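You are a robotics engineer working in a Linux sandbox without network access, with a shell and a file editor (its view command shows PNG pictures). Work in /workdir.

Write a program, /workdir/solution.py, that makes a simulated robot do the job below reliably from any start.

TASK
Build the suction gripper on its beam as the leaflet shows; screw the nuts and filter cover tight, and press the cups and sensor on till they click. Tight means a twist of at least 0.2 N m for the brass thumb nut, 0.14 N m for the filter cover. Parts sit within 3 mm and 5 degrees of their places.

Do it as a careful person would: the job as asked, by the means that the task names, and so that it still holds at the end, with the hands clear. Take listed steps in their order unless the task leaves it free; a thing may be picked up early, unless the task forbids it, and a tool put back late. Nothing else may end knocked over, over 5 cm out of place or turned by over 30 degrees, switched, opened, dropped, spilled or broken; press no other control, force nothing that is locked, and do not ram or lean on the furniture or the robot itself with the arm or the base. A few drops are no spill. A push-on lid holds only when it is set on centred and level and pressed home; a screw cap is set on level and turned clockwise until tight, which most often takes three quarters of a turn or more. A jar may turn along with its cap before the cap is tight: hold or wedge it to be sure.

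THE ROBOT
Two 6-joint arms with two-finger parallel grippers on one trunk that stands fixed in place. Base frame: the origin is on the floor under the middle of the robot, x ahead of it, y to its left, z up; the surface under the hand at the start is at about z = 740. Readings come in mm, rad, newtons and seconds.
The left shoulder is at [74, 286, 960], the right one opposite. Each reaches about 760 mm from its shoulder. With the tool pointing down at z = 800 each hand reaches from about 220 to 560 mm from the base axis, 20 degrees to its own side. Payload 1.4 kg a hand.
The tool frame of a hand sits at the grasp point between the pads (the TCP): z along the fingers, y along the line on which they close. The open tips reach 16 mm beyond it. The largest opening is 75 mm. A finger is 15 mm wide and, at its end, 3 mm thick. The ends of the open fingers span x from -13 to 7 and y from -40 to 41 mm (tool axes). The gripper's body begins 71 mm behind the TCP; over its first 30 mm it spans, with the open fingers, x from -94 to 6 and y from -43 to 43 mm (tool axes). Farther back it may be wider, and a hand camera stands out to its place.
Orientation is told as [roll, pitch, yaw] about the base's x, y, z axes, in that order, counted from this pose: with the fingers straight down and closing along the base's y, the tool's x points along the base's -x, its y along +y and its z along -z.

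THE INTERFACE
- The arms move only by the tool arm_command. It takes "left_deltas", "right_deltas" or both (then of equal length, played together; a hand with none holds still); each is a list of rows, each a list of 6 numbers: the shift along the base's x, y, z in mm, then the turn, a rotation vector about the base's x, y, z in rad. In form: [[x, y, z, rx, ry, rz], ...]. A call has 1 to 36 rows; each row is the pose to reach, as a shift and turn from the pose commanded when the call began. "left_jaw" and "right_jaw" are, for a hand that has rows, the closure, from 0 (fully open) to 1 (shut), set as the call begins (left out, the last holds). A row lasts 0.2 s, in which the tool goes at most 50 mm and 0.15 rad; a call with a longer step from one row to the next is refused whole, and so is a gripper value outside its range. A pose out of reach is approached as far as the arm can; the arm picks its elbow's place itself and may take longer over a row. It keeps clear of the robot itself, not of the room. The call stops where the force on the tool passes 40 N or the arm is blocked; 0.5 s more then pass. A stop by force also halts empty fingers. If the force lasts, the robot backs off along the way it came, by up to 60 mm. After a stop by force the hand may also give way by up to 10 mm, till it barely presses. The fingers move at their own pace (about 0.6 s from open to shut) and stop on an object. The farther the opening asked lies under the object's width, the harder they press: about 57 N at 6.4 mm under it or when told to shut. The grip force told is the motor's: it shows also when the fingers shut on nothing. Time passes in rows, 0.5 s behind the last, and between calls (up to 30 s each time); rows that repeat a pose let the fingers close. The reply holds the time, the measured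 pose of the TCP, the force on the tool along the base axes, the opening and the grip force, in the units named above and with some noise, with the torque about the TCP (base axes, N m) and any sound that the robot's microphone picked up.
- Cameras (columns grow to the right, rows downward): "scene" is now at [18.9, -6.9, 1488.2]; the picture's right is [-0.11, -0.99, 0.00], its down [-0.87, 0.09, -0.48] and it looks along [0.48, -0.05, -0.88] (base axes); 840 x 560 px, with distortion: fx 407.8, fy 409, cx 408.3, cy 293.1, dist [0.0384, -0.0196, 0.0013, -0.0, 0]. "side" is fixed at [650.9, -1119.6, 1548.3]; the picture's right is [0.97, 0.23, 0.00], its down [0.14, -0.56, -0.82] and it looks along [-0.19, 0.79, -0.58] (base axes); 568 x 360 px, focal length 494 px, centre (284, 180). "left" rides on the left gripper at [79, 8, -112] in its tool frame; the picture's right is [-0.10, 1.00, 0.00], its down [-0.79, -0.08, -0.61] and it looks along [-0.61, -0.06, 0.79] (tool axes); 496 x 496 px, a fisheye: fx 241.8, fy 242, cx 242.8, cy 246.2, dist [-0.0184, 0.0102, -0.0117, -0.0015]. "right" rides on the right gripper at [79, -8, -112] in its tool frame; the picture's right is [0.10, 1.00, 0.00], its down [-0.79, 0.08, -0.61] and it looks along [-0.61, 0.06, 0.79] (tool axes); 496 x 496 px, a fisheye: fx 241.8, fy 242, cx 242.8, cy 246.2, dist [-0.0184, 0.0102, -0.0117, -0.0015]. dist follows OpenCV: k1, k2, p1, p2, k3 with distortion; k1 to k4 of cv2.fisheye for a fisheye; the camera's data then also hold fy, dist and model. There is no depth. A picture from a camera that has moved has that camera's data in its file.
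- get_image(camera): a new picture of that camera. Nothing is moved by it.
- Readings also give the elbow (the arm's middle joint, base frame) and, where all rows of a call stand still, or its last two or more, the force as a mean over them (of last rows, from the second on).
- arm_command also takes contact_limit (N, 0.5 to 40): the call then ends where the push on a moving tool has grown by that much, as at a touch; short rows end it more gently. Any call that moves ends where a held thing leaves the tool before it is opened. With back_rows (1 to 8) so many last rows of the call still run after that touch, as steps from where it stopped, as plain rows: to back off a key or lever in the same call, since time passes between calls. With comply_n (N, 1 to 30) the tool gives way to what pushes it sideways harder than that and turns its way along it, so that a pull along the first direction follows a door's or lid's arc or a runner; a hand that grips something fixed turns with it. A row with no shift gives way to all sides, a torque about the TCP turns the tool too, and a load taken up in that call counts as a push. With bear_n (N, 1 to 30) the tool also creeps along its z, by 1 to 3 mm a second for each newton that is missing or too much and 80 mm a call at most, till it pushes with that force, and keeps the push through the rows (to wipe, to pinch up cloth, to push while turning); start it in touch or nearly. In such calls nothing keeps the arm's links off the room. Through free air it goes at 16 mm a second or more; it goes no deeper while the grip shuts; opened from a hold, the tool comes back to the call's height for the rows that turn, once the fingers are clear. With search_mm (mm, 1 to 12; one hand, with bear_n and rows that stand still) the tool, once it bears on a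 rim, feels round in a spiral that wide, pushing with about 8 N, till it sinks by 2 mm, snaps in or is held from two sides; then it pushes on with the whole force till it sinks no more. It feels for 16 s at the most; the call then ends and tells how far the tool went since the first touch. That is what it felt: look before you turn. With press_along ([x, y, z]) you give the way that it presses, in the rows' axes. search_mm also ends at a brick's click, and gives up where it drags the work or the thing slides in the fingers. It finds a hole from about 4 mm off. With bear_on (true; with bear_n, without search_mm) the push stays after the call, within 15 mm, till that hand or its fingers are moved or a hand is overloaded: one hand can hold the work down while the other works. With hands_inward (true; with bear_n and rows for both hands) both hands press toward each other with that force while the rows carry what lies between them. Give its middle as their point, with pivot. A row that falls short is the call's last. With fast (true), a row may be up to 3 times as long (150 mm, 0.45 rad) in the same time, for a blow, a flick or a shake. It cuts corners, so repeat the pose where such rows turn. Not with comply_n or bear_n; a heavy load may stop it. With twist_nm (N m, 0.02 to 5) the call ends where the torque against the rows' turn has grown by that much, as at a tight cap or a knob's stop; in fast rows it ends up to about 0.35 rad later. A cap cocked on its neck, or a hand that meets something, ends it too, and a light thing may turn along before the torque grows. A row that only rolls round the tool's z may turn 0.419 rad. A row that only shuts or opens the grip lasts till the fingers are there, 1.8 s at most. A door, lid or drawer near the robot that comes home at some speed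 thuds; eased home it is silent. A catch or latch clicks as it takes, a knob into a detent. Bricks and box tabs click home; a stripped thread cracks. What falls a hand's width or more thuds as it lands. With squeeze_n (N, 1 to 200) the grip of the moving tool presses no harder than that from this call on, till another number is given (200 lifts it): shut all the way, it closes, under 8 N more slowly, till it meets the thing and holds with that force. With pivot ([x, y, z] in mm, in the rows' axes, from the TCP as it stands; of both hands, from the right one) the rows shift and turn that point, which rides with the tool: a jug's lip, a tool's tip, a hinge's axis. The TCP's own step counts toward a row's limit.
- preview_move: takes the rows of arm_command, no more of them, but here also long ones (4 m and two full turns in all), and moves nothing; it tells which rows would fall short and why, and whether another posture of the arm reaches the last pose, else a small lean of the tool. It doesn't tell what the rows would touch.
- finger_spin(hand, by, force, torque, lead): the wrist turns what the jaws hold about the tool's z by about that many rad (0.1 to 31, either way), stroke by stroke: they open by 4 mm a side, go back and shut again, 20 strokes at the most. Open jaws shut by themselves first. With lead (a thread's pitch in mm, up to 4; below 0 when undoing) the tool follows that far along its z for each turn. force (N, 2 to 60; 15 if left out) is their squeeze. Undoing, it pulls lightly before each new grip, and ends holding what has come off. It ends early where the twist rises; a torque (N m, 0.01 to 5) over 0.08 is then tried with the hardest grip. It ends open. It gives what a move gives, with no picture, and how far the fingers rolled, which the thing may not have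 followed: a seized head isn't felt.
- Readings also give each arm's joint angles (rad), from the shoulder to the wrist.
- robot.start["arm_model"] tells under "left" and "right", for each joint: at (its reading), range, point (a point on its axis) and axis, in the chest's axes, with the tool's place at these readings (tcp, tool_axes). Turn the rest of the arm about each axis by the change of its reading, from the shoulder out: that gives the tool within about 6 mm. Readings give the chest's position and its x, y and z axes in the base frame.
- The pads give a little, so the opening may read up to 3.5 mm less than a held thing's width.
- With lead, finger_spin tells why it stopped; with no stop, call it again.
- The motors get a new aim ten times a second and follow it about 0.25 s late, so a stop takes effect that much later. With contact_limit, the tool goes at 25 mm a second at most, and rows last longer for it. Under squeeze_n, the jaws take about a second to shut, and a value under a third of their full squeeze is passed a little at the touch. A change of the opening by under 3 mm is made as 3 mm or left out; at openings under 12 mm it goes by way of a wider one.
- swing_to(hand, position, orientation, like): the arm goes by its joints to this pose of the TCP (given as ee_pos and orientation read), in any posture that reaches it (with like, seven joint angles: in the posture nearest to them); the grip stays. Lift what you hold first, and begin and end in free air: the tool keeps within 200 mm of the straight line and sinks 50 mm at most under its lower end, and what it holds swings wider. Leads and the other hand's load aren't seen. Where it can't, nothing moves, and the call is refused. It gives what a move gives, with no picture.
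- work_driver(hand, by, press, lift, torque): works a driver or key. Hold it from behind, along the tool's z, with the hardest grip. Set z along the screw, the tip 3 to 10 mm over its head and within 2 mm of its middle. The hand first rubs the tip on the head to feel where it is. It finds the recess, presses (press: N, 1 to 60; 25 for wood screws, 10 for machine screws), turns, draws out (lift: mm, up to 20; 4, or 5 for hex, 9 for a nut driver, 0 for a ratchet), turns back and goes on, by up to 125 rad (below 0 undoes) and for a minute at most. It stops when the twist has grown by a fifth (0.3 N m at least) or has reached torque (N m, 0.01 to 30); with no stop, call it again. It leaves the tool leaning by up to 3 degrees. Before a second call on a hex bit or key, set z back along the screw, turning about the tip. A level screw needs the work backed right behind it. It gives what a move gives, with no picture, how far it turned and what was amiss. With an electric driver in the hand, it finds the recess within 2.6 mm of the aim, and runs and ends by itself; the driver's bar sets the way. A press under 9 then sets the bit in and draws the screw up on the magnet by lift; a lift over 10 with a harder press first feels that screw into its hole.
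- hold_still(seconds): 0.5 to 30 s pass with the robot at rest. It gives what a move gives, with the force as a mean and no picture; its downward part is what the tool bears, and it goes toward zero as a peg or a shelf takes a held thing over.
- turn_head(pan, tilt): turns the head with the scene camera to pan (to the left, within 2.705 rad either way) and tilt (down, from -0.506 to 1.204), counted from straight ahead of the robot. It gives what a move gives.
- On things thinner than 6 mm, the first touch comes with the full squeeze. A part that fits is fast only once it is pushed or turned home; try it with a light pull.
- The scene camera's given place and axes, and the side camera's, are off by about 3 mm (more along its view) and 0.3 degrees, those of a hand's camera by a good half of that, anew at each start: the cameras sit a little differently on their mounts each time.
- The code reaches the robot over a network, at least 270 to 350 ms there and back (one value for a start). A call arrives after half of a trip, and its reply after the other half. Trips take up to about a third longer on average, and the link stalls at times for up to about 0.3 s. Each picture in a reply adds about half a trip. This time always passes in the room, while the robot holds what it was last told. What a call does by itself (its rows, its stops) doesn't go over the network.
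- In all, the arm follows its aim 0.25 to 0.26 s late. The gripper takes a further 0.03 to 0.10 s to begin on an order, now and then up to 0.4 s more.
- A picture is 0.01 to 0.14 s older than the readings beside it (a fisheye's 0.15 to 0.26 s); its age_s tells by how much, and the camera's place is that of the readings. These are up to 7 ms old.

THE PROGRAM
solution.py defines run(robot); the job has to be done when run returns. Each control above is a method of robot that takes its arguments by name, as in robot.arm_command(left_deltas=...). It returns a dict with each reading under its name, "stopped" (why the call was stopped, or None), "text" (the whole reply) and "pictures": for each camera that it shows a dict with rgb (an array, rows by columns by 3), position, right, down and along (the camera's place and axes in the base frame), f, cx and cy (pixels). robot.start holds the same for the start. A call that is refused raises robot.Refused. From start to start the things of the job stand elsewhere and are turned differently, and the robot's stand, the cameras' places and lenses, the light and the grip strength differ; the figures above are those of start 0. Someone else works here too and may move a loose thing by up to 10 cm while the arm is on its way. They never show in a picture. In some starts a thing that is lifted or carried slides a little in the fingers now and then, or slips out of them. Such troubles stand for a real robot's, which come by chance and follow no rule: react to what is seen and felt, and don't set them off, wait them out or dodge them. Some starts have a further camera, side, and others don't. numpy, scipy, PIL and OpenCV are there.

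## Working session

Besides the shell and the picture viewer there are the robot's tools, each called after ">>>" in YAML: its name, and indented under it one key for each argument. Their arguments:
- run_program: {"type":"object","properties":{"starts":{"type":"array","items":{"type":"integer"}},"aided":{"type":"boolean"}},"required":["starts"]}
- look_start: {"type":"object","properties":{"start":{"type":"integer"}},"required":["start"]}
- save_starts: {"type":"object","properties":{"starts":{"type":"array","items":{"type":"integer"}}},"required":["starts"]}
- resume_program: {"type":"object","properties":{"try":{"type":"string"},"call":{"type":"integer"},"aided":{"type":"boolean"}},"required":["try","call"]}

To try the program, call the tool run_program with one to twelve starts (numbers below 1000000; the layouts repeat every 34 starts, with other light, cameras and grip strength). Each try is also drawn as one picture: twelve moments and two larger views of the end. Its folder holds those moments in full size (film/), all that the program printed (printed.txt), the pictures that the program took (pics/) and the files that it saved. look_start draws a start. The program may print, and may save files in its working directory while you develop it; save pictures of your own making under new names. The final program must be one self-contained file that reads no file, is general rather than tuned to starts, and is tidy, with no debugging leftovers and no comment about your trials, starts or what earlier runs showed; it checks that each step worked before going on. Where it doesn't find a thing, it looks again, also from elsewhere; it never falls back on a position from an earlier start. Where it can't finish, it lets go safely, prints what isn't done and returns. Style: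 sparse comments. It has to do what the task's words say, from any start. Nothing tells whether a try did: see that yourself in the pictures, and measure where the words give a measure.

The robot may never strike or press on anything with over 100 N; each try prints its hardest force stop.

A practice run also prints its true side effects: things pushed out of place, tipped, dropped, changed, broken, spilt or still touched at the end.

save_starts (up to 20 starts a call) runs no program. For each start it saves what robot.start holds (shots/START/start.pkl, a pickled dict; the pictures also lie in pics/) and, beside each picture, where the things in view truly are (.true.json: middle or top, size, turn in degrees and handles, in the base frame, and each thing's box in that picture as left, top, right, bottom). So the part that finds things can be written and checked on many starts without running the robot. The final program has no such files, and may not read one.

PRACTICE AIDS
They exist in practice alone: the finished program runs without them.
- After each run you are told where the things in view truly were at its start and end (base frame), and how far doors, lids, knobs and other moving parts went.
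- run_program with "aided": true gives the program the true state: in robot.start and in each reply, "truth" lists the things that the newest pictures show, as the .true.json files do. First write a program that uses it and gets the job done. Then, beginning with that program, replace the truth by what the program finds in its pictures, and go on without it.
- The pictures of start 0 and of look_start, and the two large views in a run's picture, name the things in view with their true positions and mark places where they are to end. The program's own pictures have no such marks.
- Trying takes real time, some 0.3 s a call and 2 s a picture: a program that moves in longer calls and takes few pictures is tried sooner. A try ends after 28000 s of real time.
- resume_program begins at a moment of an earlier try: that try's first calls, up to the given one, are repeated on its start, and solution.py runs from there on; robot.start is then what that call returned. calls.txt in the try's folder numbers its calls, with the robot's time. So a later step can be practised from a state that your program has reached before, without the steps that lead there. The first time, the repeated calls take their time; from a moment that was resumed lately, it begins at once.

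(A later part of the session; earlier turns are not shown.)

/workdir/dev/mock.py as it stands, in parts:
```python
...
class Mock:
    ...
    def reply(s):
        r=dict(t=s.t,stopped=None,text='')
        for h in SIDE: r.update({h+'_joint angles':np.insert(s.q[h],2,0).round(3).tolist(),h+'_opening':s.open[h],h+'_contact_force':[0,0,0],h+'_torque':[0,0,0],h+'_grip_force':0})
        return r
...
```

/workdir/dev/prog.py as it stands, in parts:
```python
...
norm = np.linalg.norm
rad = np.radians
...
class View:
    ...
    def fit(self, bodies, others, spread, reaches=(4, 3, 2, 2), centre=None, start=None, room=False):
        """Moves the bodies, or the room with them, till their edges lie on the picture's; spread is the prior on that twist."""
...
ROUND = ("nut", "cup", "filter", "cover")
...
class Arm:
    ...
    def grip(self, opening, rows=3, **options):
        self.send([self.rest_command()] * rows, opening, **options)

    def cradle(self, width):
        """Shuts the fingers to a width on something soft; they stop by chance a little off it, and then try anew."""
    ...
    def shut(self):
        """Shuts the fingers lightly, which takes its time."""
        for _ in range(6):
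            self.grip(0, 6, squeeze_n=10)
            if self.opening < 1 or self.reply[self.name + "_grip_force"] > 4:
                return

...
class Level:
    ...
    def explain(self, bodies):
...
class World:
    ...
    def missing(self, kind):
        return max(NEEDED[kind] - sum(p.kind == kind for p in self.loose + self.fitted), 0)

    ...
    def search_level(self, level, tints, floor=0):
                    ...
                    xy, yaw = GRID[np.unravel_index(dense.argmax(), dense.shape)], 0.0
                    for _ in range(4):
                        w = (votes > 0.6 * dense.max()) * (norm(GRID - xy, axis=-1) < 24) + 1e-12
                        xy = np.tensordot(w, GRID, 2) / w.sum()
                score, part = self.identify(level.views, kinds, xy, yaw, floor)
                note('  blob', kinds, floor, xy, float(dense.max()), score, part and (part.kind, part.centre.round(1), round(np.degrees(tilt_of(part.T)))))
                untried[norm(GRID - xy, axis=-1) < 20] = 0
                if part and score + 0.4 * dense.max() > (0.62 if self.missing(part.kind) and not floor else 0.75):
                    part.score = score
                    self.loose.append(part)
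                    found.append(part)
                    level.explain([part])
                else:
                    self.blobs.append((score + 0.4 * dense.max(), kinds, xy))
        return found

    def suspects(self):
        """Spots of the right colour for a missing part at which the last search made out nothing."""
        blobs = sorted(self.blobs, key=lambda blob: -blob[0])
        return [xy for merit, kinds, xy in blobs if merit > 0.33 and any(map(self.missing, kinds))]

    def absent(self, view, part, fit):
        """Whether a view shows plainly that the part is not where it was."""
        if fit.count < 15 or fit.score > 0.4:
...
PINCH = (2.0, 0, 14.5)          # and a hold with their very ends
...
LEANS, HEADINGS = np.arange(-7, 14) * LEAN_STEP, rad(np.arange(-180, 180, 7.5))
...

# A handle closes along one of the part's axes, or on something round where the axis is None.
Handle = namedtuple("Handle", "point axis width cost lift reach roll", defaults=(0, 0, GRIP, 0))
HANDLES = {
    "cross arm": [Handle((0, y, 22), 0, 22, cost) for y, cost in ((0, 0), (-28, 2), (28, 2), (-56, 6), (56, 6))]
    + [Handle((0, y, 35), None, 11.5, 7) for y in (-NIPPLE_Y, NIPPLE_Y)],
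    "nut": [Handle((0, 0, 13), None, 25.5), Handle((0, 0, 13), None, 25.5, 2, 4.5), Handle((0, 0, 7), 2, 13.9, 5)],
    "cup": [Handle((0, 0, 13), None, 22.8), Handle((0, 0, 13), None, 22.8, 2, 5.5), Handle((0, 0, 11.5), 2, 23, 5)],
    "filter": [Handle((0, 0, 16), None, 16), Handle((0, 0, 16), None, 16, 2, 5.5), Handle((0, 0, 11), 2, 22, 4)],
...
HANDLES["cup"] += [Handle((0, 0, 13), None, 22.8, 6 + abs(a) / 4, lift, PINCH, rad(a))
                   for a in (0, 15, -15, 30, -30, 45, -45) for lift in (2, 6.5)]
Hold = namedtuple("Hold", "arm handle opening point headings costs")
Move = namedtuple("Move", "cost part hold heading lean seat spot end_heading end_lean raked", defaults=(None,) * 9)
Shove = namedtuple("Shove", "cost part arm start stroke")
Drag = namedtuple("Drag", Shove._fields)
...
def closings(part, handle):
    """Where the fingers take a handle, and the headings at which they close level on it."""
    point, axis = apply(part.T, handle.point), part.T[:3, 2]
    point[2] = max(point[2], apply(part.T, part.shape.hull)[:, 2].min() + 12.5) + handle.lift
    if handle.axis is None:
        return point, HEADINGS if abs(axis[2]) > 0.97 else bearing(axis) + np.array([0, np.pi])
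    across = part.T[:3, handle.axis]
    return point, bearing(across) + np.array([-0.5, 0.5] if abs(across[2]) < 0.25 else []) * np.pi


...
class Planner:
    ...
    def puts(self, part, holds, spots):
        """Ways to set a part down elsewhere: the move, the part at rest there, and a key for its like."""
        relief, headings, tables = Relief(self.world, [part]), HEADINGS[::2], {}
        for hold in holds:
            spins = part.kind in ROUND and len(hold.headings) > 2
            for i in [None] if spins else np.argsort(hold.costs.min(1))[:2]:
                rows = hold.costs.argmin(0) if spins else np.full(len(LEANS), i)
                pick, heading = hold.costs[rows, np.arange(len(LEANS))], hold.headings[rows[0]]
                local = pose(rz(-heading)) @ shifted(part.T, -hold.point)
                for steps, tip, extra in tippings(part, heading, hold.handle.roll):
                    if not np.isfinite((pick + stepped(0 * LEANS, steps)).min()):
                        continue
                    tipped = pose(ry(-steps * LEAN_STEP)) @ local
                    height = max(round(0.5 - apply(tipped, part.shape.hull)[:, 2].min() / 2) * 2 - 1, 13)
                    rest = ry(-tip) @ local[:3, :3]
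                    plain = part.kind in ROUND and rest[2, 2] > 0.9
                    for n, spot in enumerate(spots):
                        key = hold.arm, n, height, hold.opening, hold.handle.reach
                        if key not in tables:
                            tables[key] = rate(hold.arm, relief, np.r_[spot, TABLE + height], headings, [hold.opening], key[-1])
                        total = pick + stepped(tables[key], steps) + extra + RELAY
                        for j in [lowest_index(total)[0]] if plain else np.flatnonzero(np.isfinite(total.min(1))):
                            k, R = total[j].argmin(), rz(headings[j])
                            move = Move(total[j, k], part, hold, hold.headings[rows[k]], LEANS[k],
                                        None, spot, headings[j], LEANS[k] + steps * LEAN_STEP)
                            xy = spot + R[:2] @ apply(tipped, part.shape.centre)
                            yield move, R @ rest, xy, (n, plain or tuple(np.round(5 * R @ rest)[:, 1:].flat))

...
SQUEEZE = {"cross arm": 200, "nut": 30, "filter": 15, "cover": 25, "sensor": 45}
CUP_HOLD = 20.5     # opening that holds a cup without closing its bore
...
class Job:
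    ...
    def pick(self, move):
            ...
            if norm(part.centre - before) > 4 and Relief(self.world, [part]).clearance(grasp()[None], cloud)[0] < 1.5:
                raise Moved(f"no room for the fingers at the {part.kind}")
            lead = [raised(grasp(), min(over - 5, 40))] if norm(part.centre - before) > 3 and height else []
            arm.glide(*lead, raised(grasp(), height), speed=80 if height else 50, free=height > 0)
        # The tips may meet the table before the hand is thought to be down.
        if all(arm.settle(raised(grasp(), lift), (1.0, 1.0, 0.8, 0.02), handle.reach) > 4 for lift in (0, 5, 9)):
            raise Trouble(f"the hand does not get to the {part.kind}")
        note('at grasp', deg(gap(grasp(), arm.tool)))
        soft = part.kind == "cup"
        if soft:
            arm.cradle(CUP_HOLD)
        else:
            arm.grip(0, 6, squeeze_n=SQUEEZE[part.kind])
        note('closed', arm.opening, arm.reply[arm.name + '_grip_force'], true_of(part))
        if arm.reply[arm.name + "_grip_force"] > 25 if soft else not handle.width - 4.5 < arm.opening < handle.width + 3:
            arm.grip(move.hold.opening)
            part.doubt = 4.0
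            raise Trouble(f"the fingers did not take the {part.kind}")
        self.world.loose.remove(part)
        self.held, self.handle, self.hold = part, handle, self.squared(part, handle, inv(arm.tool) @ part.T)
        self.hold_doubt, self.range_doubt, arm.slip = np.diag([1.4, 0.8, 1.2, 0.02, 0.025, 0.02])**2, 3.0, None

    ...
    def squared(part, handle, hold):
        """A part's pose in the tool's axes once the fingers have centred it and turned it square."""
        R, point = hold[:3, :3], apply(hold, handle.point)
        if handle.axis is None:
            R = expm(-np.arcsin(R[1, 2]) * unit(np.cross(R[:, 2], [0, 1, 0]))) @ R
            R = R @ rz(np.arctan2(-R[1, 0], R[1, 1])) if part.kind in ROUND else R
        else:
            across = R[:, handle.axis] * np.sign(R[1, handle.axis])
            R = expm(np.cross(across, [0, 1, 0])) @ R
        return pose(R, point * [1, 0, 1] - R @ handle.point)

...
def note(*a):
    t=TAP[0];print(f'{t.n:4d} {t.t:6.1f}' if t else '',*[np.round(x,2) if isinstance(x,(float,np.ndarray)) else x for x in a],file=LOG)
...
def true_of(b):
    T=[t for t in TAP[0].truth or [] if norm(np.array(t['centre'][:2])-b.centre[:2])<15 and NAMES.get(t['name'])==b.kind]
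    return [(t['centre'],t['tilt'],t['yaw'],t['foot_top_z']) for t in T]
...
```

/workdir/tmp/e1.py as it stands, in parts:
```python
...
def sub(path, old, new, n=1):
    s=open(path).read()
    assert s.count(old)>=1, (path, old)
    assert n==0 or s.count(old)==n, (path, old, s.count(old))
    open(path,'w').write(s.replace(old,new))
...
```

```bash
cd /workdir; awk '$1>=30 && $1<=142' runs/054_start104/log.txt | grep -v "checkpoint\|  held\|   pin" | cut -c1-170 | head -130
```

```text
  30   66.6 look left 0.82 [-2.47 -0.41 -1.45 -0.07  0.41 -0.58]
  30   66.6 leaflet 0.6733863 [732.5 -72.5 740. ]
  30   66.6   blob ['cross arm'] 0 [485.  337.5] 0.89 0.73 ('cross arm', array([482.3, 338.5, 763.4]), 0)
  30   66.6   blob ['cross arm'] 0 [410. 220.] 0.89 0.68 ('cross arm', array([409.4, 220.9, 763.4]), 0)
  30   66.6   blob ['cross arm'] 0 [445.   52.5] 0.89 0.63 ('cross arm', array([444.1,  53.7, 763.4]), 0)
  30   66.6   blob ['cross arm'] 0 [392.5  60. ] 0.89 0.5 ('cross arm', array([393.6,  60.4, 763.4]), 0)
  30   66.6   blob ['nut', 'sensor'] 0 [527.65  53.76] 0.89 0.72 ('nut', array([528. ,  53.5, 747. ]), 0)
  30   66.6   blob ['nut', 'sensor'] 0 [510.4  -31.72] 0.89 0.69 ('sensor', array([510.7, -32.7, 749. ]), 90)
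  30   66.6   blob ['nut', 'sensor'] 0 [519.45 106.68] 0.89 0.53 ('nut', array([519.4, 106.1, 747. ]), 0)
  30   66.6   blob ['nut', 'sensor'] 0 [641.65 376.09] 0.88 0.53 ('nut', array([643.9, 376.6, 752.6]), 97)
  30   66.6   blob ['nut', 'sensor'] 0 [754.24 221.58] 0.88 0.6 ('nut', array([758., 221., 747.]), 0)
  30   66.6   blob ['cup'] 0 [ 467.68 -330.75] 0.89 0.83 ('cup', array([ 465.9, -328.8,  751.5]), 0)
  30   66.6   blob ['cup'] 0 [ 684.57 -231.28] 0.89 0.75 ('cup', array([ 681.2, -230.6,  751.5]), 0)
  30   66.6   blob ['cup'] 0 [ 521.36 -200.57] 0.88 0.91 ('cup', array([ 520.8, -200.8,  751.5]), 0)
  30   66.6   blob ['cup'] 0 [ 459.4  -409.88] 0.88 0.8 ('cup', array([ 458. , -408.8,  751.5]), 0)
  30   66.6   blob ['cup'] 0 [ 391.56 -370.14] 0.88 0.81 ('cup', array([ 390.7, -369.8,  751.5]), 0)
  30   66.6   blob ['cup'] 0 [516.81 153.58] 0.88 0.6 ('cup', array([516. , 152.9, 751.5]), 0)
  30   66.6   blob ['cup'] 0 [ 666.42 -104.97] 0.87 0.7 ('cup', array([ 662.3, -105.2,  751.5]), 0)
  30   66.6   blob ['cup'] 0 [661.34 -30.93] 0.87 0.72 ('cup', array([657.9, -30.8, 751.5]), 0)
  30   66.6   blob ['cover', 'filter'] 0 [ 521.58 -115.55] 0.84 0.78 ('cover', array([ 518.3, -117.6,  757.7]), 0)
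  30   66.6   blob ['cover', 'filter'] 0 [ 344.08 -216.12] 0.63 0.4 ('filter', array([ 344.8, -217.8,  751.1]), 0)
  32   87.5 look left 0.86 [ 0.14 -0.31  1.45 -0.18 -0.28  0.1 ]
  34   91.9 look left 0.87 [ 0.09  0.36 -0.28  0.05  0.08  0.07]
  36   98.1 look left 0.85 [ 0.62  0.66  0.44  0.14 -0.13  0.14]
  36   98.1   blob ['nut', 'sensor'] 0 [510.71 -31.81] 0.89 0.8 ('sensor', array([510.5, -32.8, 749. ]), 90)
  38  104.5 look left 0.77 [ 0.67  1.01  0.06  0.1  -0.19  0.1 ]
  40  109.1 look left 0.0 [0. 0. 0. 0. 0. 0.]
  42  114.0 look left 0.77 [-0.12 -0.39  0.57 -0.05 -0.03 -0.08]
  42  114.0   blob ['nut', 'sensor'] 0 [642.61 376.54] 0.89 0.32 ('nut', array([639.8, 376. , 753.3]), 82)
  42  114.0 =====  13.4 cup       at [658. -31.] tilt 0 right h((0, 0, 13), None, 6.5) PINCH 0 o39 pick(7,45) -> [ 542. -440.] (-15,45)
  45  128.4 look right 0.81 [-0.78  0.91  0.67  0.18 -0.24 -0.02]
  45  128.4   refit cup 0.73 80 [-0.01 -1.63 -0.12  0.    0.   -0.  ] [657.95 -30.8  751.52]
  47  132.2 look right 0.68 [-0.45 -0.87 -1.05 -0.19  0.26 -0.05]
  47  132.2   refit cup 0.0 0 [0. 0. 0. 0. 0. 0.] [657.94 -32.43 751.41]
  47  132.2   flipped? 0.0 0
  48  134.8 at grasp [ 0.38 -0.36 -0.35  0.04 -0.11  0.07]
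  49  136.9 closed 20.0 0.0 []
  52  144.0 look right 0.62 [-2.02  1.82  0.99  0.06 -0.19  0.18]
  52  144.0   slid? 0.03 83 [ 0.03 -0.01  0.88  0.33  1.29 -0.  ]
  52  144.0   slid? 0.02 81 [ 0.   -0.    0.02  0.55  2.1  -0.  ]
  52  144.0    absent? cup [ 540.28 -438.09  770.7 ] 0.02 82.17 0.0
  52  144.0 TROUBLE Moved('the cup is not in the fingers') 
  56  151.7 look right 0.78 [-0.    0.51  0.7   0.08 -0.11  0.01]
  58  156.6 look right 0.0 [ 0.  0.  0.  0. -0. -0.]
  60  163.6 look right 0.0 [ 0.  0.  0.  0. -0.  0.]
  62  168.0 look right 0.82 [ 0.05 -0.04 -0.06 -0.14  0.07  0.22]
  64  171.4 look right 0.85 [ 0.46  0.16  0.51  0.17 -0.11 -0.21]
  66  175.3 look right 0.82 [ 0.23 -0.53  0.17 -0.2   0.04 -0.06]
  68  179.3 look right 0.81 [-0.44 -1.1  -0.07 -0.13  0.08 -0.18]
  70  185.1 look right 0.76 [-0.24  1.2   0.12  0.13 -0.07  0.2 ]
  72  189.0 look right 0.78 [ 0.48 -0.49  0.13 -0.05 -0.21 -0.11]
  74  192.9 look right 0.8 [ 0.21  0.52 -0.53 -0.03 -0.07  0.19]
  77  201.6 look left 0.85 [ 0.26 -0.17 -0.29  0.07  0.02  0.02]
  79  205.0 look left 0.87 [-0.47 -0.11  0.02 -0.02  0.14 -0.06]
  81  209.0 look left 0.87 [-0.27  0.04 -0.15  0.07  0.17 -0.07]
  83  212.7 look left 0.85 [ 0.16  1.64  0.72  0.18 -0.09  0.34]
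  85  218.5 look left 0.84 [-0.32 -0.96 -0.78 -0.09 -0.02 -0.16]
  87  222.7 look left 0.77 [ 0.46  0.32  0.58  0.02 -0.23  0.05]
  89  226.7 look left 0.84 [-0.72 -0.65 -1.16  0.06  0.2  -0.33]
  89  226.7   blob ['cup'] 0 [658.91  66.12] 0.87 0.83 ('cup', array([652.8,  66.3, 751.5]), 0)
  89  226.7 =====  13.4 cup       at [653.  66.] tilt 0 left h((0, 0, 13), None, 6.5) PINCH 0 o39 pick(-7,40) -> [468. 192.] (-15,40)
  92  236.5   search 0.54 528 0.7 556 [ 3.99 21.02 -2.03  1.02  1.02  0.45]
  92  236.5 look left 0.72 [ -4.48 -21.67   4.16  -0.86  -1.28   0.13]
  92  236.5   refit cup 0.0 58 [0. 0. 0. 0. 0. 0.] [652.83  66.32 751.52]
  92  236.5    absent? cup [652.83  66.32 751.52] 0.0 58.46 0.0
  92  236.5 TROUBLE Moved('the cup is not where it was') 
  96  244.3 look left 0.63 [ 0.2   0.62 -1.98  0.49 -0.03 -0.15]
  98  248.3 look left 0.68 [-0.58  0.42 -1.87  0.23  0.42 -0.11]
 100  253.7   search 0.58 297 0.87 309 [ -0.25 -20.54   0.15  -0.2   -0.06  -0.04]
 100  253.7 look left 0.89 [ 1.13 22.79 -1.82  0.46 -0.28  0.44]
 100  253.7   blob ['nut', 'sensor'] 0 [757.2 197.6] 0.88 0.58 ('nut', array([762.8, 201.8, 747. ]), 0)
 100  253.7   blob ['nut', 'sensor'] 0 [640.62 342.95] 0.86 0.52 ('nut', array([640.4, 346.3, 754.1]), 86)
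 100  253.7   blob ['cup'] 0 [661.25  45.58] 0.82 0.32 ('cup', array([654.1,  41.6, 751.5]), 0)
 100  253.7   blob ['cup'] 0 [ 672.5  -151.11] 0.74 0.34 ('cup', array([ 670.4, -150.8,  750. ]), 77)
 100  253.7   blob ['cup'] 0 [ 694.45 -290.72] 0.74 0.34 ('cup', array([ 695.7, -288.6,  749.2]), 80)
 100  253.7   blob ['cup'] 0 [ 657.16 -125.95] 0.5 0.62 ('cup', array([ 665. , -134.8,  751.5]), 0)
 100  253.7 =====  16.7 cup       at [654.  42.] tilt 0 left h((0, 0, 13), None, 6.5) PINCH -15 o39 pick(-30,45) -> [468. 192.] (-15,40)
 102  265.4 look left 0.76 [-3.4  -1.45 -1.65 -0.27  0.32  0.03]
 102  265.4   refit cup 0.0 85 [-0.01  0.02 -0.    0.    0.    0.  ] [654.06  41.64 751.53]
 102  265.4    absent? cup [654.06  41.64 751.53] 0.0 85.91 0.0
 102  265.4 TROUBLE Moved('the cup is not where it was') 
 104  271.0 =====  17.9 cup       at [ 662. -105.] tilt 0 right h((0, 0, 13), None, 6.5) PINCH -15 o39 pick(52,40) -> [ 542. -440.] (-15,35)
 108  287.5 look right 0.78 [ 0.05 -0.67  0.89 -0.04 -0.23 -0.01]
 108  287.5   refit cup 0.76 82 [ 0.18 -0.71 -0.26  0.    0.   -0.  ] [ 662.27 -105.21  751.52]
 108  287.5    absent? cup [ 665.02 -134.84  751.53] 0.0 80.0 0.0
 108  287.5 TROUBLE Moved('a part nearby has been moved') 
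 113  300.1 look right 0.76 [ 0.16  0.3  -0.09  0.11 -0.16 -0.36]
 115  304.0 look right 0.83 [ 0.68 -0.29  0.63  0.03 -0.2   0.1 ]
 117  309.5 look right 0.7 [-0.63  0.55 -0.65 -0.    0.11  0.1 ]
 117  309.5   blob ['cup'] 0 [656.39  72.9 ] 0.88 0.72 ('cup', array([653.7,  65.2, 751.5]), 0)
 117  309.5 =====  16.7 cup       at [654.  65.] tilt 0 left h((0, 0, 13), None, 6.5) PINCH -15 o39 pick(-38,45) -> [468. 192.] (-15,40)
 120  322.6 look left 0.8 [-0.64 -2.25  0.04 -0.11  0.03 -0.16]
 120  322.6   refit cup 0.86 78 [-0.04  0.87 -0.03 -0.   -0.    0.  ] [653.71  65.17 751.52]
 122  326.0   search 0.14 530 0.72 520 [-2.33 -3.98 -0.95 -0.27 -0.31 -0.26]
 122  326.0 look left 0.71 [2.7  3.64 1.58 0.23 0.42 0.23]
 122  326.0   refit cup 0.0 0 [0. 0. 0. 0. 0. 0.] [653.67  66.03 751.5 ]
 122  326.0   flipped? 0.0 0
 129  338.7 at grasp [ 1.26 -1.28  0.74  0.59 -0.24  0.17]
 130  340.1    ! stopped=stopped in row 4 (left hand): the held thing left the tool; the commanded pose is now the measured one stopped in row 4 (left hand)=the held thin
 131  342.2 closed 20.4 1.6 []
 135  351.6 look left 0.77 [-3.14 -0.33  0.93 -0.26 -0.32 -0.32]
 135  351.6   slid? 0.48 75 [0.48 2.   2.7  2.68 9.51 0.  ]
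 135  351.6   slid? 0.47 87 [-0.66  0.72  1.2  -0.05 -1.21 -0.02]
 135  351.6   flipped? 0.37 75
 138  358.2 put 741.73 [-2.2  0.   2.4]
 142  364.0 look left 0.76 [-0.27  0.05  0.28 -0.05 -0.04  0.05]
 142  364.0   refit cup 0.88 100 [ 1.57  2.44  0.24 -0.   -0.   -0.  ] [461.11 194.39 751.53]
 142  364.0 =====   1.4 cross arm at [444.  54.] tilt 0 right h((0, 0, 22), 0, 0) o38 pick(93,30) -> SEAT [ 596. -160.] (-0,30)
```

```bash
cd /workdir; sed -n '/def calibrate/,$p' src/30_arm.py; grep -h " search " runs/054_*/log.txt | awk '{gsub(/[\[\]]/," "); d=($9<0?-$9:$9); if (d>10) print}' | head -40; grep -h " search " runs/054_*/log.txt | wc -l
```

```text
    def calibrate(self, view, marks, others):
        """Kalman update of the arm's errors from the beam and what is fixed on it. Returns the fit's score."""
        G, S = self.sensitivity(view)
        fit, unsure = view.fit(marks, others, S, (6, 4, 3, 2, 2), view.eye, room=True), np.diag(S)[3:].max() > 0.012**2
        if unsure or (fit.score < 0.62 and fit.count > 150):
            more = np.diag(0.35 * ERROR_SPREAD)**2
            wide = S + G @ more @ G.T + unsure * np.diag([6] * 3 + [0.015] * 3)**2
            best = search_beam(view, marks, others, wide, fit, 20 if unsure else 5 * (fit.score < 0.45))
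            note('  search', fit.score, int(fit.count), best.score, int(best.count), deg(best.x - fit.x))
            plain = best.count > 400 and best.score > fit.score + 0.1 and not unsure
            if best.score > (0.5 if plain else max(fit.score + 0.07 * (not unsure), 0.58)):
                self.doubt = self.doubt + more
                self.correct(view, G, wide, best)
                G, S = self.sensitivity(view)
                fit = view.fit(marks, others, S, (4, 3, 2, 2), view.eye, room=True)
        if fit.score < (0.65 if unsure else 0.45) or fit.count < (150 if unsure else 80):
            return 0.0
        self.correct(view, G, S, fit)
        W, PG = np.linalg.inv(S), self.doubt @ G.T
        self.doubt = self.doubt - PG @ (W - W @ np.linalg.solve(fit.info + W, W)) @ PG.T
        self.doubt = (self.doubt + self.doubt.T) / 2
        return fit.score

    def seat_camera(self, view):
        """Finds how the camera sits on its mount from the outline of the open fingers."""
        side, t = SIDE[self.name], np.linspace(0, 1, 10)[:, None]
        ends = GRIPPER_OUTLINE * [1, side, 1]
        P = (ends[:, :1] * (1 - t) + ends[:, 1:] * t).reshape(-1, 3)
        G = np.repeat(unit(ends[:, 1] - ends[:, 0]), 10, 0) * side
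        sigma, x = np.array([2.0] * 3 + [0.003] * 3), np.zeros(6)

        def seat(x):
            return nominal_mount(side) @ pose(expm(x[3:]), x[:3])

        for reach in (10, 7, 4, 3, 2, 2):
            uv, n = view.lens.across(inv(seat(x)), P, G)
            offset, quality = match(view.image, uv, n, np.full((len(P), 3), 1 / 240), reach)
            J = np.stack([((view.lens.project(apply(inv(seat(x + e)), P)) - uv) * n).sum(1) / e.sum()
                          for e in np.diag(sigma * 1e-3)], 1)
            dx = np.zeros(6)
            for _ in range(4):
                w = quality / (1 + ((offset - J @ dx) / max(0.3 * reach, 0.5))**2)**2
                dx = np.linalg.solve((J.T * w) @ J + np.diag(sigma**-2), (J.T * w) @ offset - x / sigma**2)
            x = x + dx
        return np.mean((quality > 0) & (abs(offset - J @ dx) < 0.7)), seat(x)


def search_beam(view, marks, others, spread, fit, tries):
    """Looks for a better fit of the beam: slid along its length, and from scattered starts."""
    def fitted(start, reaches):
        return view.fit(marks, others, spread, reaches, view.eye, start, room=True)

    def slid(fit):
        for _ in range(2):
            shift = view.displaced(fit.D).slide(marks, others, 36) if fit.score > 0.3 else 0 * UP
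            if abs(shift[1]) > 1.5 or (norm(shift) > 4 and fit.score < 0.7):
                fit = max(fit, fitted(fit.x + [*shift, 0, 0, 0], (5, 4, 3, 2, 2)), key=worth)
        return fit

    def worth(fit):
        return fit.score * np.sqrt(fit.count)

    best = slid(fit)
    for start in view.scatter(marks, others, spread, view.eye, tries) if tries and best.score < 0.8 else ():
        best = max(best, slid(fitted(start, (6, 5, 4, 3, 2, 2))), key=worth)
        if best.score > 0.8:
            break
    return best


def find_beam(view):
    """Searches a picture from a fixed camera for the beam. Returns the score and the body."""
    P, G, gauges, weight = view.outline([Body(BEAM, pose(None, (540, 0, TABLE)))], [])
    keep = np.random.default_rng(0).random(len(P)) < weight * 500 / max(weight.sum(), 1)
    P, G, gauges = P[keep] - (540, 0, TABLE), G[keep], gauges[keep]
    if len(P) < 50:
        return 0.0, None
    image, ys, guesses = cv2.GaussianBlur(view.image, (0, 0), 1.0), np.arange(-120, 121, 6), []
    for yaw, x in itertools.product(rad([-4, -2, 0, 2, 4]), range(380, 720, 3)):
        n = view.lens.across(inv(view.C) @ pose(rz(yaw), (x, 0, TABLE)), P, G)[1]
        uv = view.project(P @ rz(yaw).T + np.c_[0 * ys + x, ys, 0 * ys + TABLE][:, None])
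        merit = np.clip(((sample(image, uv + 2 * n) - sample(image, uv - 2 * n)) * gauges).sum(2), -0.3, 0.7).mean(1)
        guesses.append((merit.max(), x, ys[merit.argmax()], yaw))
    found = []
    for _, x, y, yaw in sorted(guesses)[-4:]:
        beam = Body(BEAM, pose(rz(yaw), (x, y, TABLE)))
        fit = view.fit([beam], [], [10, 10, 3, 0.004, 0.004, 0.02], (4, 3, 2, 2, 2))
        T = fit.D @ beam.T
        found.append((fit.score, Body(BEAM, pose(rz(yaw_of(T)), (T[0, 3], T[1, 3], TABLE)))))
    return max(found, key=lambda f: f[0])
  21   43.8   search 0.15 478 0.87 492    5.09 -12.42  -3.74  -0.48  -1.62   5.99 
  92  236.5   search 0.54 528 0.7 556   3.99 21.02 -2.03  1.02  1.02  0.45 
 100  253.7   search 0.58 297 0.87 309   -0.25 -20.54   0.15  -0.2   -0.06  -0.04 
   3    6.3   search 0.1 475 0.88 420  -1.39 14.26 -4.12  1.52 -2.25 -4.63 
  18   39.6   search 0.16 451 0.83 455   -6.22 -13.07  -7.96  -3.48  -1.09   1.78 
436
```

```bash
cd /workdir; sed -n '1,/def calibrate/p' src/30_arm.py | tail -n +95
```

```text
    def base(self):
        return self.errors[12:15]

    @property
    def mount(self):
        return self.seat @ pose(expm(self.errors[15:]))

    @property
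    def link_angles(self):
        return self.q + self.offset + FLEX * gravity(self.name, self.q) - BACKLASH * self.play

    @property
    def tool(self):
        return shifted(forward(self.name, self.link_angles), self.base)

    def jacobian(self, point):
        return jacobian(self.name, self.link_angles, point - self.base)

    def reading_for(self, T):
        q = inverse(self.name, shifted(T, -self.base))
        return q - self.offset - FLEX * gravity(self.name, q)

    def slack(self, T):
        """How far the nearest joint is from its limit at these poses, or the hand from the parked one."""
        q = inverse(self.name, shifted(T, -self.base))
        limits = np.minimum(q - self.offset - Q_MIN, Q_MAX - q + self.offset).min(-1)
        limits = np.minimum(limits, norm(T[..., :2, 3] - PARK[:2] * [1, SIDE[self.name]], axis=-1) / 200 - 0.8)
        for barred in self.barred:
            limits = np.minimum(limits, norm(q - self.offset - barred, axis=-1))
        return np.minimum(limits, np.minimum(q[..., 2] - Q_MIN[2], 2.5 * (INWARD - q[..., 0])))

    def friction(self, q):
        """Half width of each joint's dead band, and the command offset at its middle."""
        load = gravity(self.name, q)
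        band = np.array([6.5, 10, 5, 22, 18, 14]) + np.array([0, 2.3, 2.7, 8, 8, 8]) * abs(load)
        return band * 1e-3, self.sag_trim - np.array([0, 0.5, 0.8, 4, 4, 4]) * load * 1e-3

    def send(self, commands, opening=None, resumes=2, **options):
        """Plays joint commands, one a row. A stop for a slip in the fingers is noted, and the move goes on."""
        poses = []
        for q in commands:
            T, before = forward(self.name, np.clip(q, Q_MIN + 0.005, Q_MAX - 0.005)), poses[-1] if poses else self.aim
            step = gap(before, T)
            n = int(max(norm(step[:3]) / 49, norm(step[3:]) / 0.145) / (3 if options.get("fast") else 1)) + 1
            poses += [twist(step * (k + 1) / n, before[:3, 3]) @ before for k in range(n)]
        if opening is not None:
            options[self.name + "_jaw"] = float(np.clip(1 - opening / 75, 0, 1))
        for i in range(0, len(poses), 36):
            rows = [gap(self.aim, T).tolist() for T in poses[i:i + 36]]
            reply = self.robot.arm_command(**{self.name + "_deltas": rows}, **options)
            self.take(reply)
            if reply["stopped"]:
                self.reset_aim(4.0)
                if "left the tool" in reply["stopped"] and resumes:
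                    self.slip = self.tool[:3, 3]
                    nearest = norm(np.array(commands) - self.q, axis=1).argmin()
                    return self.send(commands[nearest:], None, resumes - 1, **options)
                break
            if any("out of reach" in key for key in reply):
                self.barred = self.barred[-3:] + [self.q]
                self.reset_aim(6.0, -self.load / STIFFNESS)
                raise Trouble(f"the {self.name} arm fell short")
            self.aim = poses[i:i + 36][-1]
        return reply

    def rest_command(self):
        return self.q + self.friction(self.q)[1]

    def commands_for(self, poses):
        """Commands that lead each joint by its friction, the readings they should give and the ways they end in."""
        commands, way, last = [], np.zeros(6), self.q - BACKLASH * self.play
        for T in poses:
            q = self.reading_for(T)
            way = np.clip(way + (q - last) / 0.002, -1, 1)
            band, sag = self.friction(q)
            commands.append(q + sag + way * (band + self.band_trim + BACKLASH))
            last = q
        return commands, last + way * BACKLASH, way

    def route(self, targets, speed):
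        """Poses a row apart through the targets, easing in and out."""
        poses = [self.tool] + list(targets)
        steps = [gap(a, b) for a, b in zip(poses, poses[1:])]
        knots = np.cumsum([0] + [max(norm(s[:3]), 330 * norm(s[3:]), 1e-3) for s in steps])
        n = int(knots[-1] / (0.2 * speed) * 1.3) + 2
        t = np.arange(1, n + 1) / n
        places = np.interp((t - 0.3 * np.sin(2 * np.pi * t) / (2 * np.pi)) * knots[-1], knots, np.arange(len(knots)))
        spans = np.minimum(places.astype(int), len(steps) - 1)
        return [blend(poses[k], poses[k + 1], u - k) for k, u in zip(spans, places)]

    def glide(self, *targets, speed=200, opening=None, free=True, again=True):
        before = self.q
        commands, goal, way = self.commands_for(self.route(targets, speed))
        stretched = goal[2] < 0.62     # a nearly straight elbow follows late
        rest = [goal + self.friction(goal)[1]] * (1 + stretched)
        reply = self.send(commands + commands[-1:] * (2 + 3 * stretched) + rest, opening)
        if reply["stopped"] or (free and self.force[2] > 9):
            raise Trouble(f"the {self.name} hand met something")
        moved = way * (abs(goal - before) > 0.02) * (abs(way) > 0.9)
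        if free and norm(self.force) < 6.5 and not self.learn(goal, moved) and again:
            self.glide(targets[-1], speed=60, again=False)

    def learn(self, goal, way):
        """Kalman update of the commanded pose and the friction from where the joints came to rest. False if far off."""
        turn = np.eye(6)
        turn[3:, 3:] = R = self.aim[:3, :3]
        H = np.c_[np.linalg.solve(jacobian(self.name, self.q), turn), -np.diag(way), -np.eye(6)]
        P = self.lead_doubt + np.diag(np.r_[np.zeros(6), LEAD_SPREAD, LEAD_SPREAD] * 0.15)**2
        miss, noise = self.q - goal, np.where(way == 0, 0.1, 0.7 * LEAD_SPREAD)
        near = (abs(miss) < self.friction(goal)[0] + 0.025 + 0.015 * np.eye(6)[5] + 0.1 * max(0.9 - goal[2], 0)).all()
        if not near:
            note('  aim lost', 1e3 * miss, way, self.force)
            P[:6, :6] += np.diag(np.repeat([20, 0.08], 3))**2
            noise = np.minimum(noise, self.friction(goal)[0])
        S = H @ P @ H.T + np.diag(noise)**2
        limit = 3 * np.sqrt(np.diag(S))
        K = P @ H.T @ np.linalg.inv(S)
        x, self.lead_doubt = K @ np.clip(miss, -limit, limit), P - K @ H @ P
        self.aim = pose(R @ expm(x[3:6]), self.aim[:3, 3] + x[:3])
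        self.band_trim, self.sag_trim = self.band_trim + x[6:12], self.sag_trim + x[12:]
        return near

    def nudge(self, step):
        """Moves joints by a few mrad with one short pulse of the command."""
        way, before = np.sign(step), self.q
        step = step + BACKLASH * (way - self.play) * abs(way)
        band, sag = self.friction(before)
        kick = way * (1.55 * band + np.where(way > 0, *self.pulse_trim)) + step / PULSE_GAIN
        rest = before + sag
        self.send([rest, rest + kick, rest], fast=True)
        learn = 0.6 * np.clip((step - self.q + before) * way, -0.006, 0.006) / PULSE_GAIN
        self.pulse_trim = np.clip(self.pulse_trim + learn * np.array([way > 0, way < 0]), -0.02, 0.03)
        self.sag_trim = self.sag_trim - 0.8 * np.clip(self.q - before, -0.006, 0.006) * (way == 0)

    def settle(self, target, tolerance=(1.0, 1.0, 1.0, 0.02), point=(0, 0, 0), tries=6, slant=(0, 0)):
        """Brings a point of the tool within the tolerance (ahead, aside, up, turn) of its target, on a slant through it."""
        weight = np.diag(1 / np.r_[tolerance[:3], [tolerance[3]] * 3])
        weight[:2, 2] = -np.divide(slant, tolerance[:2])
        weight[:3, :3] = weight[:3, :3] @ rz(-yaw_of(target))
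        here = pose(None, point)
        for attempt in range(tries + 1):
            error = weight @ gap(self.tool @ here, target @ here)
            if abs(error).max() < 1 or attempt == tries:
                return abs(error).max()
            J = weight @ self.jacobian(apply(self.tool, point))
            plans = []
            for use in map(np.array, itertools.product((0, 1), repeat=6)):
                step = np.linalg.solve((J * use).T @ (J * use) + np.eye(6) * 0.03**-2, (J * use).T @ error)
                noise = (PULSE_NOISE + 0.15 * abs(step)) * use
                plans.append((norm(error - J @ step)**2 + 0.4 * norm(J * noise)**2, step * use))
            cost, step = min(plans, key=lambda plan: plan[0])
            if cost > norm(error)**2 - 0.3:
                return abs(error).max()
            if abs(step).max() > 0.025:
                self.glide(target, speed=60)
            else:
                self.nudge(step)

    def grip(self, opening, rows=3, **options):
        self.send([self.rest_command()] * rows, opening, **options)

    def cradle(self, width):
        """Shuts the fingers to a width on something soft; they stop by chance a little off it, and then try anew."""
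        wide, asked = self.opening, width
        for n, less in enumerate((2, 0, 4, 1, 3, 0, 5, 2, 0, 3)):
            self.grip(asked, 6, squeeze_n=200)
            if width - 0.8 < self.opening < width + min(0.25 + 0.08 * n, 0.65):
                return
            asked = np.clip(asked + 0.5 * np.clip(width - self.opening, -0.6, 0.8), width - 0.6, width + 1.2) if n else width
            self.grip(wide - less, 4)
        self.grip(width, 6)

    def shut(self):
        """Shuts the fingers lightly, which takes its time."""
        for _ in range(6):
            self.grip(0, 6, squeeze_n=10)
            if self.opening < 1 or self.reply[self.name + "_grip_force"] > 4:
                return

    def relax(self):
        self.grip(None, 2)

    def bearing_down(self, commands, point, force, aside=0.0):
        """The commands with a push added at a point that rides with the tool: downward, and a share of it aside."""
        local, push = apply(inv(self.tool), point), 1e-3 * force * (aside - UP)
        return [q + push @ jacobian(self.name, q, apply(forward(self.name, q), local))[:3] / STIFFNESS for q in commands]

    def dip_commands(self, point, depth):
        """Commands that lower a point by the shoulder alone, which keeps it from straying sideways."""
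        band, sag = self.friction(self.q)
        way, drop = np.sign(depth), depth / -self.jacobian(point)[2, 1]
        lead = way * (band[1] + self.band_trim[1]) + BACKLASH[1] * (way - self.play[1])
        return [self.q + sag + np.eye(6)[1] * (lead + drop * k / 3) for k in (1, 2, 3, 3)]

    def slant(self, point):
        """How far a point goes ahead and aside for each mm that the shoulder lifts it."""
        way = self.jacobian(point)[:3, 1] @ rz(yaw_of(self.tool))
        return way[:2] / way[2]

    def twirl(self, target, point, depth, force, angles, draw):
        """Sets a point down and draws it back, turning to and fro about it under a light push, so that a hole finds its pin."""
        path = np.concatenate([np.linspace(a, b, int(abs(b - a) / 0.1) + 2)[1:] for a, b in zip((0, *angles), angles)])
        back = np.linspace(0, -draw, len(path))[:, None] * rz(yaw_of(target))[:, 0]
        commands = self.commands_for([shifted(turned(target, a, point), shift) for a, shift in zip(path, back)])[0]
        commands = self.bearing_down(commands, point, force)
        self.send(self.dip_commands(point, depth) + commands + commands[-1:], fast=True)

    def push(self, targets, point, force):
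        commands = self.commands_for(self.route(targets, 30))[0]
        commands = [self.bearing_down([q], point, force * (k + 1) / len(commands))[0] for k, q in enumerate(commands)]
        self.send(commands + commands[-1:] * 2)

    def snap_down(self, point, outward):
        """Presses down at a point ever harder, following it as it yields outward. Returns whether a snap was heard."""
        rest, before, local = self.rest_command(), self.snaps, apply(inv(self.tool), point)
        ahead = rz(yaw_of(self.tool))[:, 0]
        for force, share in PRESSES:
            # Each press rises and falls within one call, since a call must not end far from its aim.
            levels = force * np.array([0.25, 0.5, 0.75, 1, 1, 1, 1, 1, 0.65, 0.3, 0.1, 0.1])
            aside = 0.05 * ahead + share * outward
            reply = self.send([self.bearing_down([rest], point, level, aside)[0] for level in levels], resumes=0)
            if reply["stopped"]:
                self.send([rest] * 3, resumes=0)
            note('  force', force, share, (apply(self.tool, local) - point) @ rz(yaw_of(self.tool)), self.force @ rz(yaw_of(self.tool)))
            if self.snaps > before or "its limit" in str(reply["stopped"]) or norm(apply(self.tool, local) - point) > 11:
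                break
        self.unsettle(0.08)
        return self.snaps > before

    def stroke(self, start, centre, angle, opening, wait, force=0.0, **options):
        """Sets the fingers, waits so many rows for them and turns about the vertical through the centre."""
        n = int(abs(angle) / (0.17 if angle < 0 else 0.24)) + 2
        t = np.arange(1, n + 1) / n
        t = t - 0.2 * np.sin(2 * np.pi * t) / (2 * np.pi)
        commands, goal, _ = self.commands_for([turned(start, angle * u, centre) for u in t])
        commands = self.bearing_down(commands, centre, force)
        rows = [self.rest_command()] * wait + commands + commands[-1:] + [goal + self.friction(goal)[1]]
        return self.send(rows, opening, fast=True, **options)

    def twist_about(self, point):
        """The torque on the tool about the vertical through a point, N m."""
        return self.reply[self.name + "_torque"][2] + 1e-3 * np.cross(self.tool[:3, 3] - point, self.force)[2]

    def picture(self):
        keep = np.ones(18)
        keep[6:12] = np.exp(-self.travel.sum() / 1.5 - 0.15 * np.minimum(self.travel / 0.005, 1))
        self.errors, self.travel = self.errors * keep, np.zeros(6)
        self.doubt = self.doubt * np.outer(keep, keep) + np.diag(ERROR_SPREAD**2 * (1 - keep**2))
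        view = View(self.robot.get_image(camera=self.name)["pictures"][self.name], self.tool @ self.mount)
        for hull in gripper_hulls(self.opening):
            view.hide(apply(self.tool, hull))
        return view

    def sensitivity(self, view):
        """How the arm's errors move things in its picture, and the spread of that twist about the camera."""
        G = np.zeros((6, 18))
        G[:, :6] = G[:, 6:12] = -self.jacobian(view.eye)
        G[:3, 12:15], G[3:, 15:] = -np.eye(3), -view.C[:3, :3]
        return G, G @ self.doubt @ G.T + np.diag([0.3] * 3 + [0.0007] * 3)**2

    def doubt_at(self, view, point):
        """Covariance of where a point appears in a view, from the arm's errors."""
        A = np.c_[np.eye(3), np.cross(np.eye(3), point - view.eye).T]
        return A @ self.sensitivity(view)[1] @ A.T

    def unsettle(self, share):
        self.doubt = self.doubt + np.diag(share * ERROR_SPREAD)**2

    def correct(self, view, G, S, fit):
        self.errors = self.errors + self.doubt @ G.T @ np.linalg.solve(S, fit.x)
        view.C = self.tool @ self.mount

    def calibrate(self, view, marks, others):
```

```bash
cd /workdir; cp -r src src_bak_1020; cat dev/x/far.py; cat tmp/e1.py; cat build.py; cd tmp; cat > e90.py <<'E'
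from e1 import *
sub(A,"""            if best.score > (0.5 if plain else max(fit.score + 0.07 * (not unsure), 0.58)):
""","""            leap = abs(best.x[1] - fit.x[1]) > 15 and fit.score > 0.4      # the beam's holes repeat along it
            if best.score > (0.78 if leap else 0.5 if plain else max(fit.score + 0.07 * (not unsure), 0.58)):
""")
sub(W,"""                    part.score = score
                    self.loose.append(part)
                    found.append(part)
                    level.explain([part])
                else:
                    self.blobs.append((score + 0.4 * dense.max(), kinds, xy))
        return found
""","""                    part.score = score
                    self.add(part)
                    found.append(part)
                    level.explain([part])
                else:
                    self.blobs.append((score + 0.4 * dense.max(), kinds, xy))
        return found

    def add(self, part):
        \"\"\"Adds a loose part; where none is missing, it takes the place of its like close by.\"\"\"
        twins = [other for other in self.loose if other.kind == part.kind and norm(other.centre - part.centre) < 36]
        if twins and not self.missing(part.kind):
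            self.loose.remove(twins[0])
        self.loose.append(part)
""")
sub(P,"""# A handle closes along one of the part's axes, or on something round where the axis is None.
""","""# A handle closes along one of the part's axes, on something round where the axis is None, or askew on a lying part.
ASKEW = 3
""")
sub(P,"""                   for a in (0, 15, -15, 30, -30, 45, -45) for lift in (2, 6.5)]
""","""                   for a in (0, 15, -15, 30, -30, 45, -45) for lift in (2, 6.5)]
HANDLES["cup"] += [Handle((0, 0, 11.5), ASKEW, 25, 7 + abs(a) / 6, abs(a) / 30 - 1, PINCH, rad(a))
                   for a in (0, 15, -15, 30, -30)]
""")
sub(P,"""    across = part.T[:3, handle.axis]
""","""    if handle.axis == ASKEW:
        return point, HEADINGS if abs(axis[2]) < 0.8 else HEADINGS[:0]
    across = part.T[:3, handle.axis]
""")
sub(P,"""            spins = part.kind in ROUND and len(hold.headings) > 2
""","""            spins = part.kind in ROUND and hold.handle.axis is None and len(hold.headings) > 2
""")
sub(J,"""        soft = part.kind == "cup"
        if soft:
            arm.cradle(CUP_HOLD)
        else:
            arm.grip(0, 6, squeeze_n=SQUEEZE[part.kind])
        note('closed', arm.opening, arm.reply[arm.name + '_grip_force'], true_of(part))
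        if arm.reply[arm.name + "_grip_force"] > 25 if soft else not handle.width - 4.5 < arm.opening < handle.width + 3:
""","""        if handle.axis == ASKEW:
            arm.shut()
            taken = 11 < arm.opening < 33
        elif part.kind == "cup":
            arm.cradle(CUP_HOLD)
            taken = arm.reply[arm.name + "_grip_force"] <= 25
        else:
            arm.grip(0, 6, squeeze_n=SQUEEZE[part.kind])
            taken = handle.width - 4.5 < arm.opening < handle.width + 3
        note('closed', arm.opening, arm.reply[arm.name + '_grip_force'], true_of(part))
        if not taken:
""")
sub(J,"""        else:
            across = R[:, handle.axis] * np.sign(R[1, handle.axis])
""","""        elif handle.axis != ASKEW:
            across = R[:, handle.axis] * np.sign(R[1, handle.axis])
""")
E
python3 e90.py; cd ..; python3 build.py; python3 dev/lint.py dev/prog.py | tail -20; grep -n "def holding" -A6 src/30_arm.py; grep -n "def describe" -A18 dev/*.py src/* | head -40
```

```text
T0=time.time();_ck=checkpoint
def checkpoint(job,shaken):
    _ck(job,shaken)
    far=[p for p in job.world.loose if min(norm((p.centre-shoulder(h))[:2]) for h in SIDE)>672]
    if time.time()-T0>7*60 or (not far and not shaken and not any(map(job.world.missing,NEEDED))): note('END',[p.centre for p in far]);raise Trouble('end')
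import re
def sub(path, old, new, n=1):
    s=open(path).read()
    assert s.count(old)>=1, (path, old)
    assert n==0 or s.count(old)==n, (path, old, s.count(old))
    open(path,'w').write(s.replace(old,new))
def between(path, a, b, new):
    s=open(path).read();i=s.index(a);j=s.index(b,i)
    open(path,'w').write(s[:i]+new+s[j:])
A,W,P,J,M,V,G=('/workdir/src/'+f for f in('30_arm.py','40_world.py','50_plan.py','60_job.py','20_models.py','10_vision.py','00_geom.py'))
"""build.py            -> dev/prog.py only
   build.py dev [RESUME] -> solution.py that loads src + hook (development only)
   build.py FILE       -> the same with FILE appended
   build.py final      -> self-contained solution.py"""
import glob,sys,hashlib,re
src=''.join(open(f).read() for f in sorted(glob.glob('/workdir/src/*.py')))
mode=sys.argv[1] if len(sys.argv)>1 else None
full=src+open('/workdir/dev/hook.py').read()+(open(mode).read() if mode not in(None,'final','dev') else '')
if len(sys.argv)>2: full+=f'\nRESUME={sys.argv[2]!r}\n'
open('/workdir/dev/prog.py','w').write(full)
if mode=='final':
    out=''.join(l for l in src.splitlines(True) if not re.match(r'\s*(note|snap|checkpoint|probe_note)\(|\s*robot = tap\(|\s*job = restored\(|\s*C0 = ',l))
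    compile(out,'solution.py','exec');open('/workdir/solution.py','w').write(out)
elif mode:
    f='/workdir/dev/builds/b%s.py'%hashlib.md5(full.encode()).hexdigest()[:8];open(f,'w').write(full)
    open('/workdir/solution.py','w').write(f'''import importlib.util,sys
spec=importlib.util.spec_from_file_location('prog',{f!r});prog=sys.modules['prog']=importlib.util.module_from_spec(spec);spec.loader.exec_module(prog)
run=prog.guarded
''')
unused globals ['guarded', 'my_start', 'overlay']
unused methods []
stored, never read []
unknown attrs ['MARGINS', 'OFFSETS', 'STEP', '__dict__']
long lines 15 lines 3035
87:    def holding(self):
88-        return self.opening > 4 and self.reply[self.name + "_grip_force"] > 0.35
89-
90-    @property
91-    def offset(self):
92-        return self.errors[:6] + self.errors[6:12]
93-
dev/hook.py:58:def describe(m):
dev/hook.py-59-    if not isinstance(m,Move): return f'{type(m).__name__.upper()} {m.cost:.1f} {m.part.kind} at {m.part.centre.round()} tilt {np.degrees(tilt_of(m.part.T)):.0f} {m.arm.name} axis {m.start[:3,2]} y {m.start[:3,1]} tip {apply(m.start,PINCH).round()} stroke {m.stroke.round()}'
dev/hook.py-60-    return ('RAKE %s %s '%(m.raked.kind,m.raked.centre[:2].round()) if m.raked else '')+f"{m.cost:5.1f} {m.part.kind:9s} at {m.part.centre[:2].round()} tilt {np.degrees(tilt_of(m.part.T)):.0f} {m.hold.arm.name} h{m.hold.handle.point,m.hold.handle.axis,m.hold.handle.lift}{' PINCH %.0f'%np.degrees(m.hold.handle.roll) if m.hold.handle.reach!=GRIP else ''} o{m.hold.opening:.0f} pick({np.degrees(wrap(m.heading)):.0f},{np.degrees(m.lean):.0f}) -> {'SEAT '+str(m.seat.p[:2].round()) if m.seat else m.spot.round()} ({np.degrees(wrap(m.end_heading)):.0f},{np.degrees(m.end_lean):.0f})"
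dev/hook.py-61-def upgrade_job(j):
dev/hook.py-62-    j.__dict__.setdefault('attempt',None);j.world.__dict__.setdefault('blobs',[]);j.world.__dict__.setdefault('vacated',[]);j.world.__dict__.setdefault('shoved',[])
dev/hook.py-63-    for a in j.arms: a.__dict__.setdefault('failures',[])
dev/hook.py-64-    for p in j.world.loose+j.world.seats: p.__dict__.setdefault('inspected',False);p.__dict__.setdefault('clicked',False);p.__dict__.setdefault('score',1.0)
dev/hook.py-65-def my_start():
dev/hook.py-66-    b=os.path.basename(os.getcwd());return int(b.split('start')[1].split('_')[0]) if 'start' in b else int(os.environ.get('START',0))
--
dev/prog.py:3027:def describe(m):
dev/prog.py-3028-    if not isinstance(m,Move): return f'{type(m).__name__.upper()} {m.cost:.1f} {m.part.kind} at {m.part.centre.round()} tilt {np.degrees(tilt_of(m.part.T)):.0f} {m.arm.name} axis {m.start[:3,2]} y {m.start[:3,1]} tip {apply(m.start,PINCH).round()} stroke {m.stroke.round()}'
dev/prog.py-3029-    return ('RAKE %s %s '%(m.raked.kind,m.raked.centre[:2].round()) if m.raked else '')+f"{m.cost:5.1f} {m.part.kind:9s} at {m.part.centre[:2].round()} tilt {np.degrees(tilt_of(m.part.T)):.0f} {m.hold.arm.name} h{m.hold.handle.point,m.hold.handle.axis,m.hold.handle.lift}{' PINCH %.0f'%np.degrees(m.hold.handle.roll) if m.hold.handle.reach!=GRIP else ''} o{m.hold.opening:.0f} pick({np.degrees(wrap(m.heading)):.0f},{np.degrees(m.lean):.0f}) -> {'SEAT '+str(m.seat.p[:2].round()) if m.seat else m.spot.round()} ({np.degrees(wrap(m.end_heading)):.0f},{np.degrees(m.end_lean):.0f})"
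dev/prog.py-3030-def upgrade_job(j):
dev/prog.py-3031-    j.__dict__.setdefault('attempt',None);j.world.__dict__.setdefault('blobs',[]);j.world.__dict__.setdefault('vacated',[]);j.world.__dict__.setdefault('shoved',[])
dev/prog.py-3032-    for a in j.arms: a.__dict__.setdefault('failures',[])
dev/prog.py-3033-    for p in j.world.loose+j.world.seats: p.__dict__.setdefault('inspected',False);p.__dict__.setdefault('clicked',False);p.__dict__.setdefault('score',1.0)
dev/prog.py-3034-def my_start():
dev/prog.py-3035-    b=os.path.basename(os.getcwd());return int(b.split('start')[1].split('_')[0]) if 'start' in b else int(os.environ.get('START',0))
```

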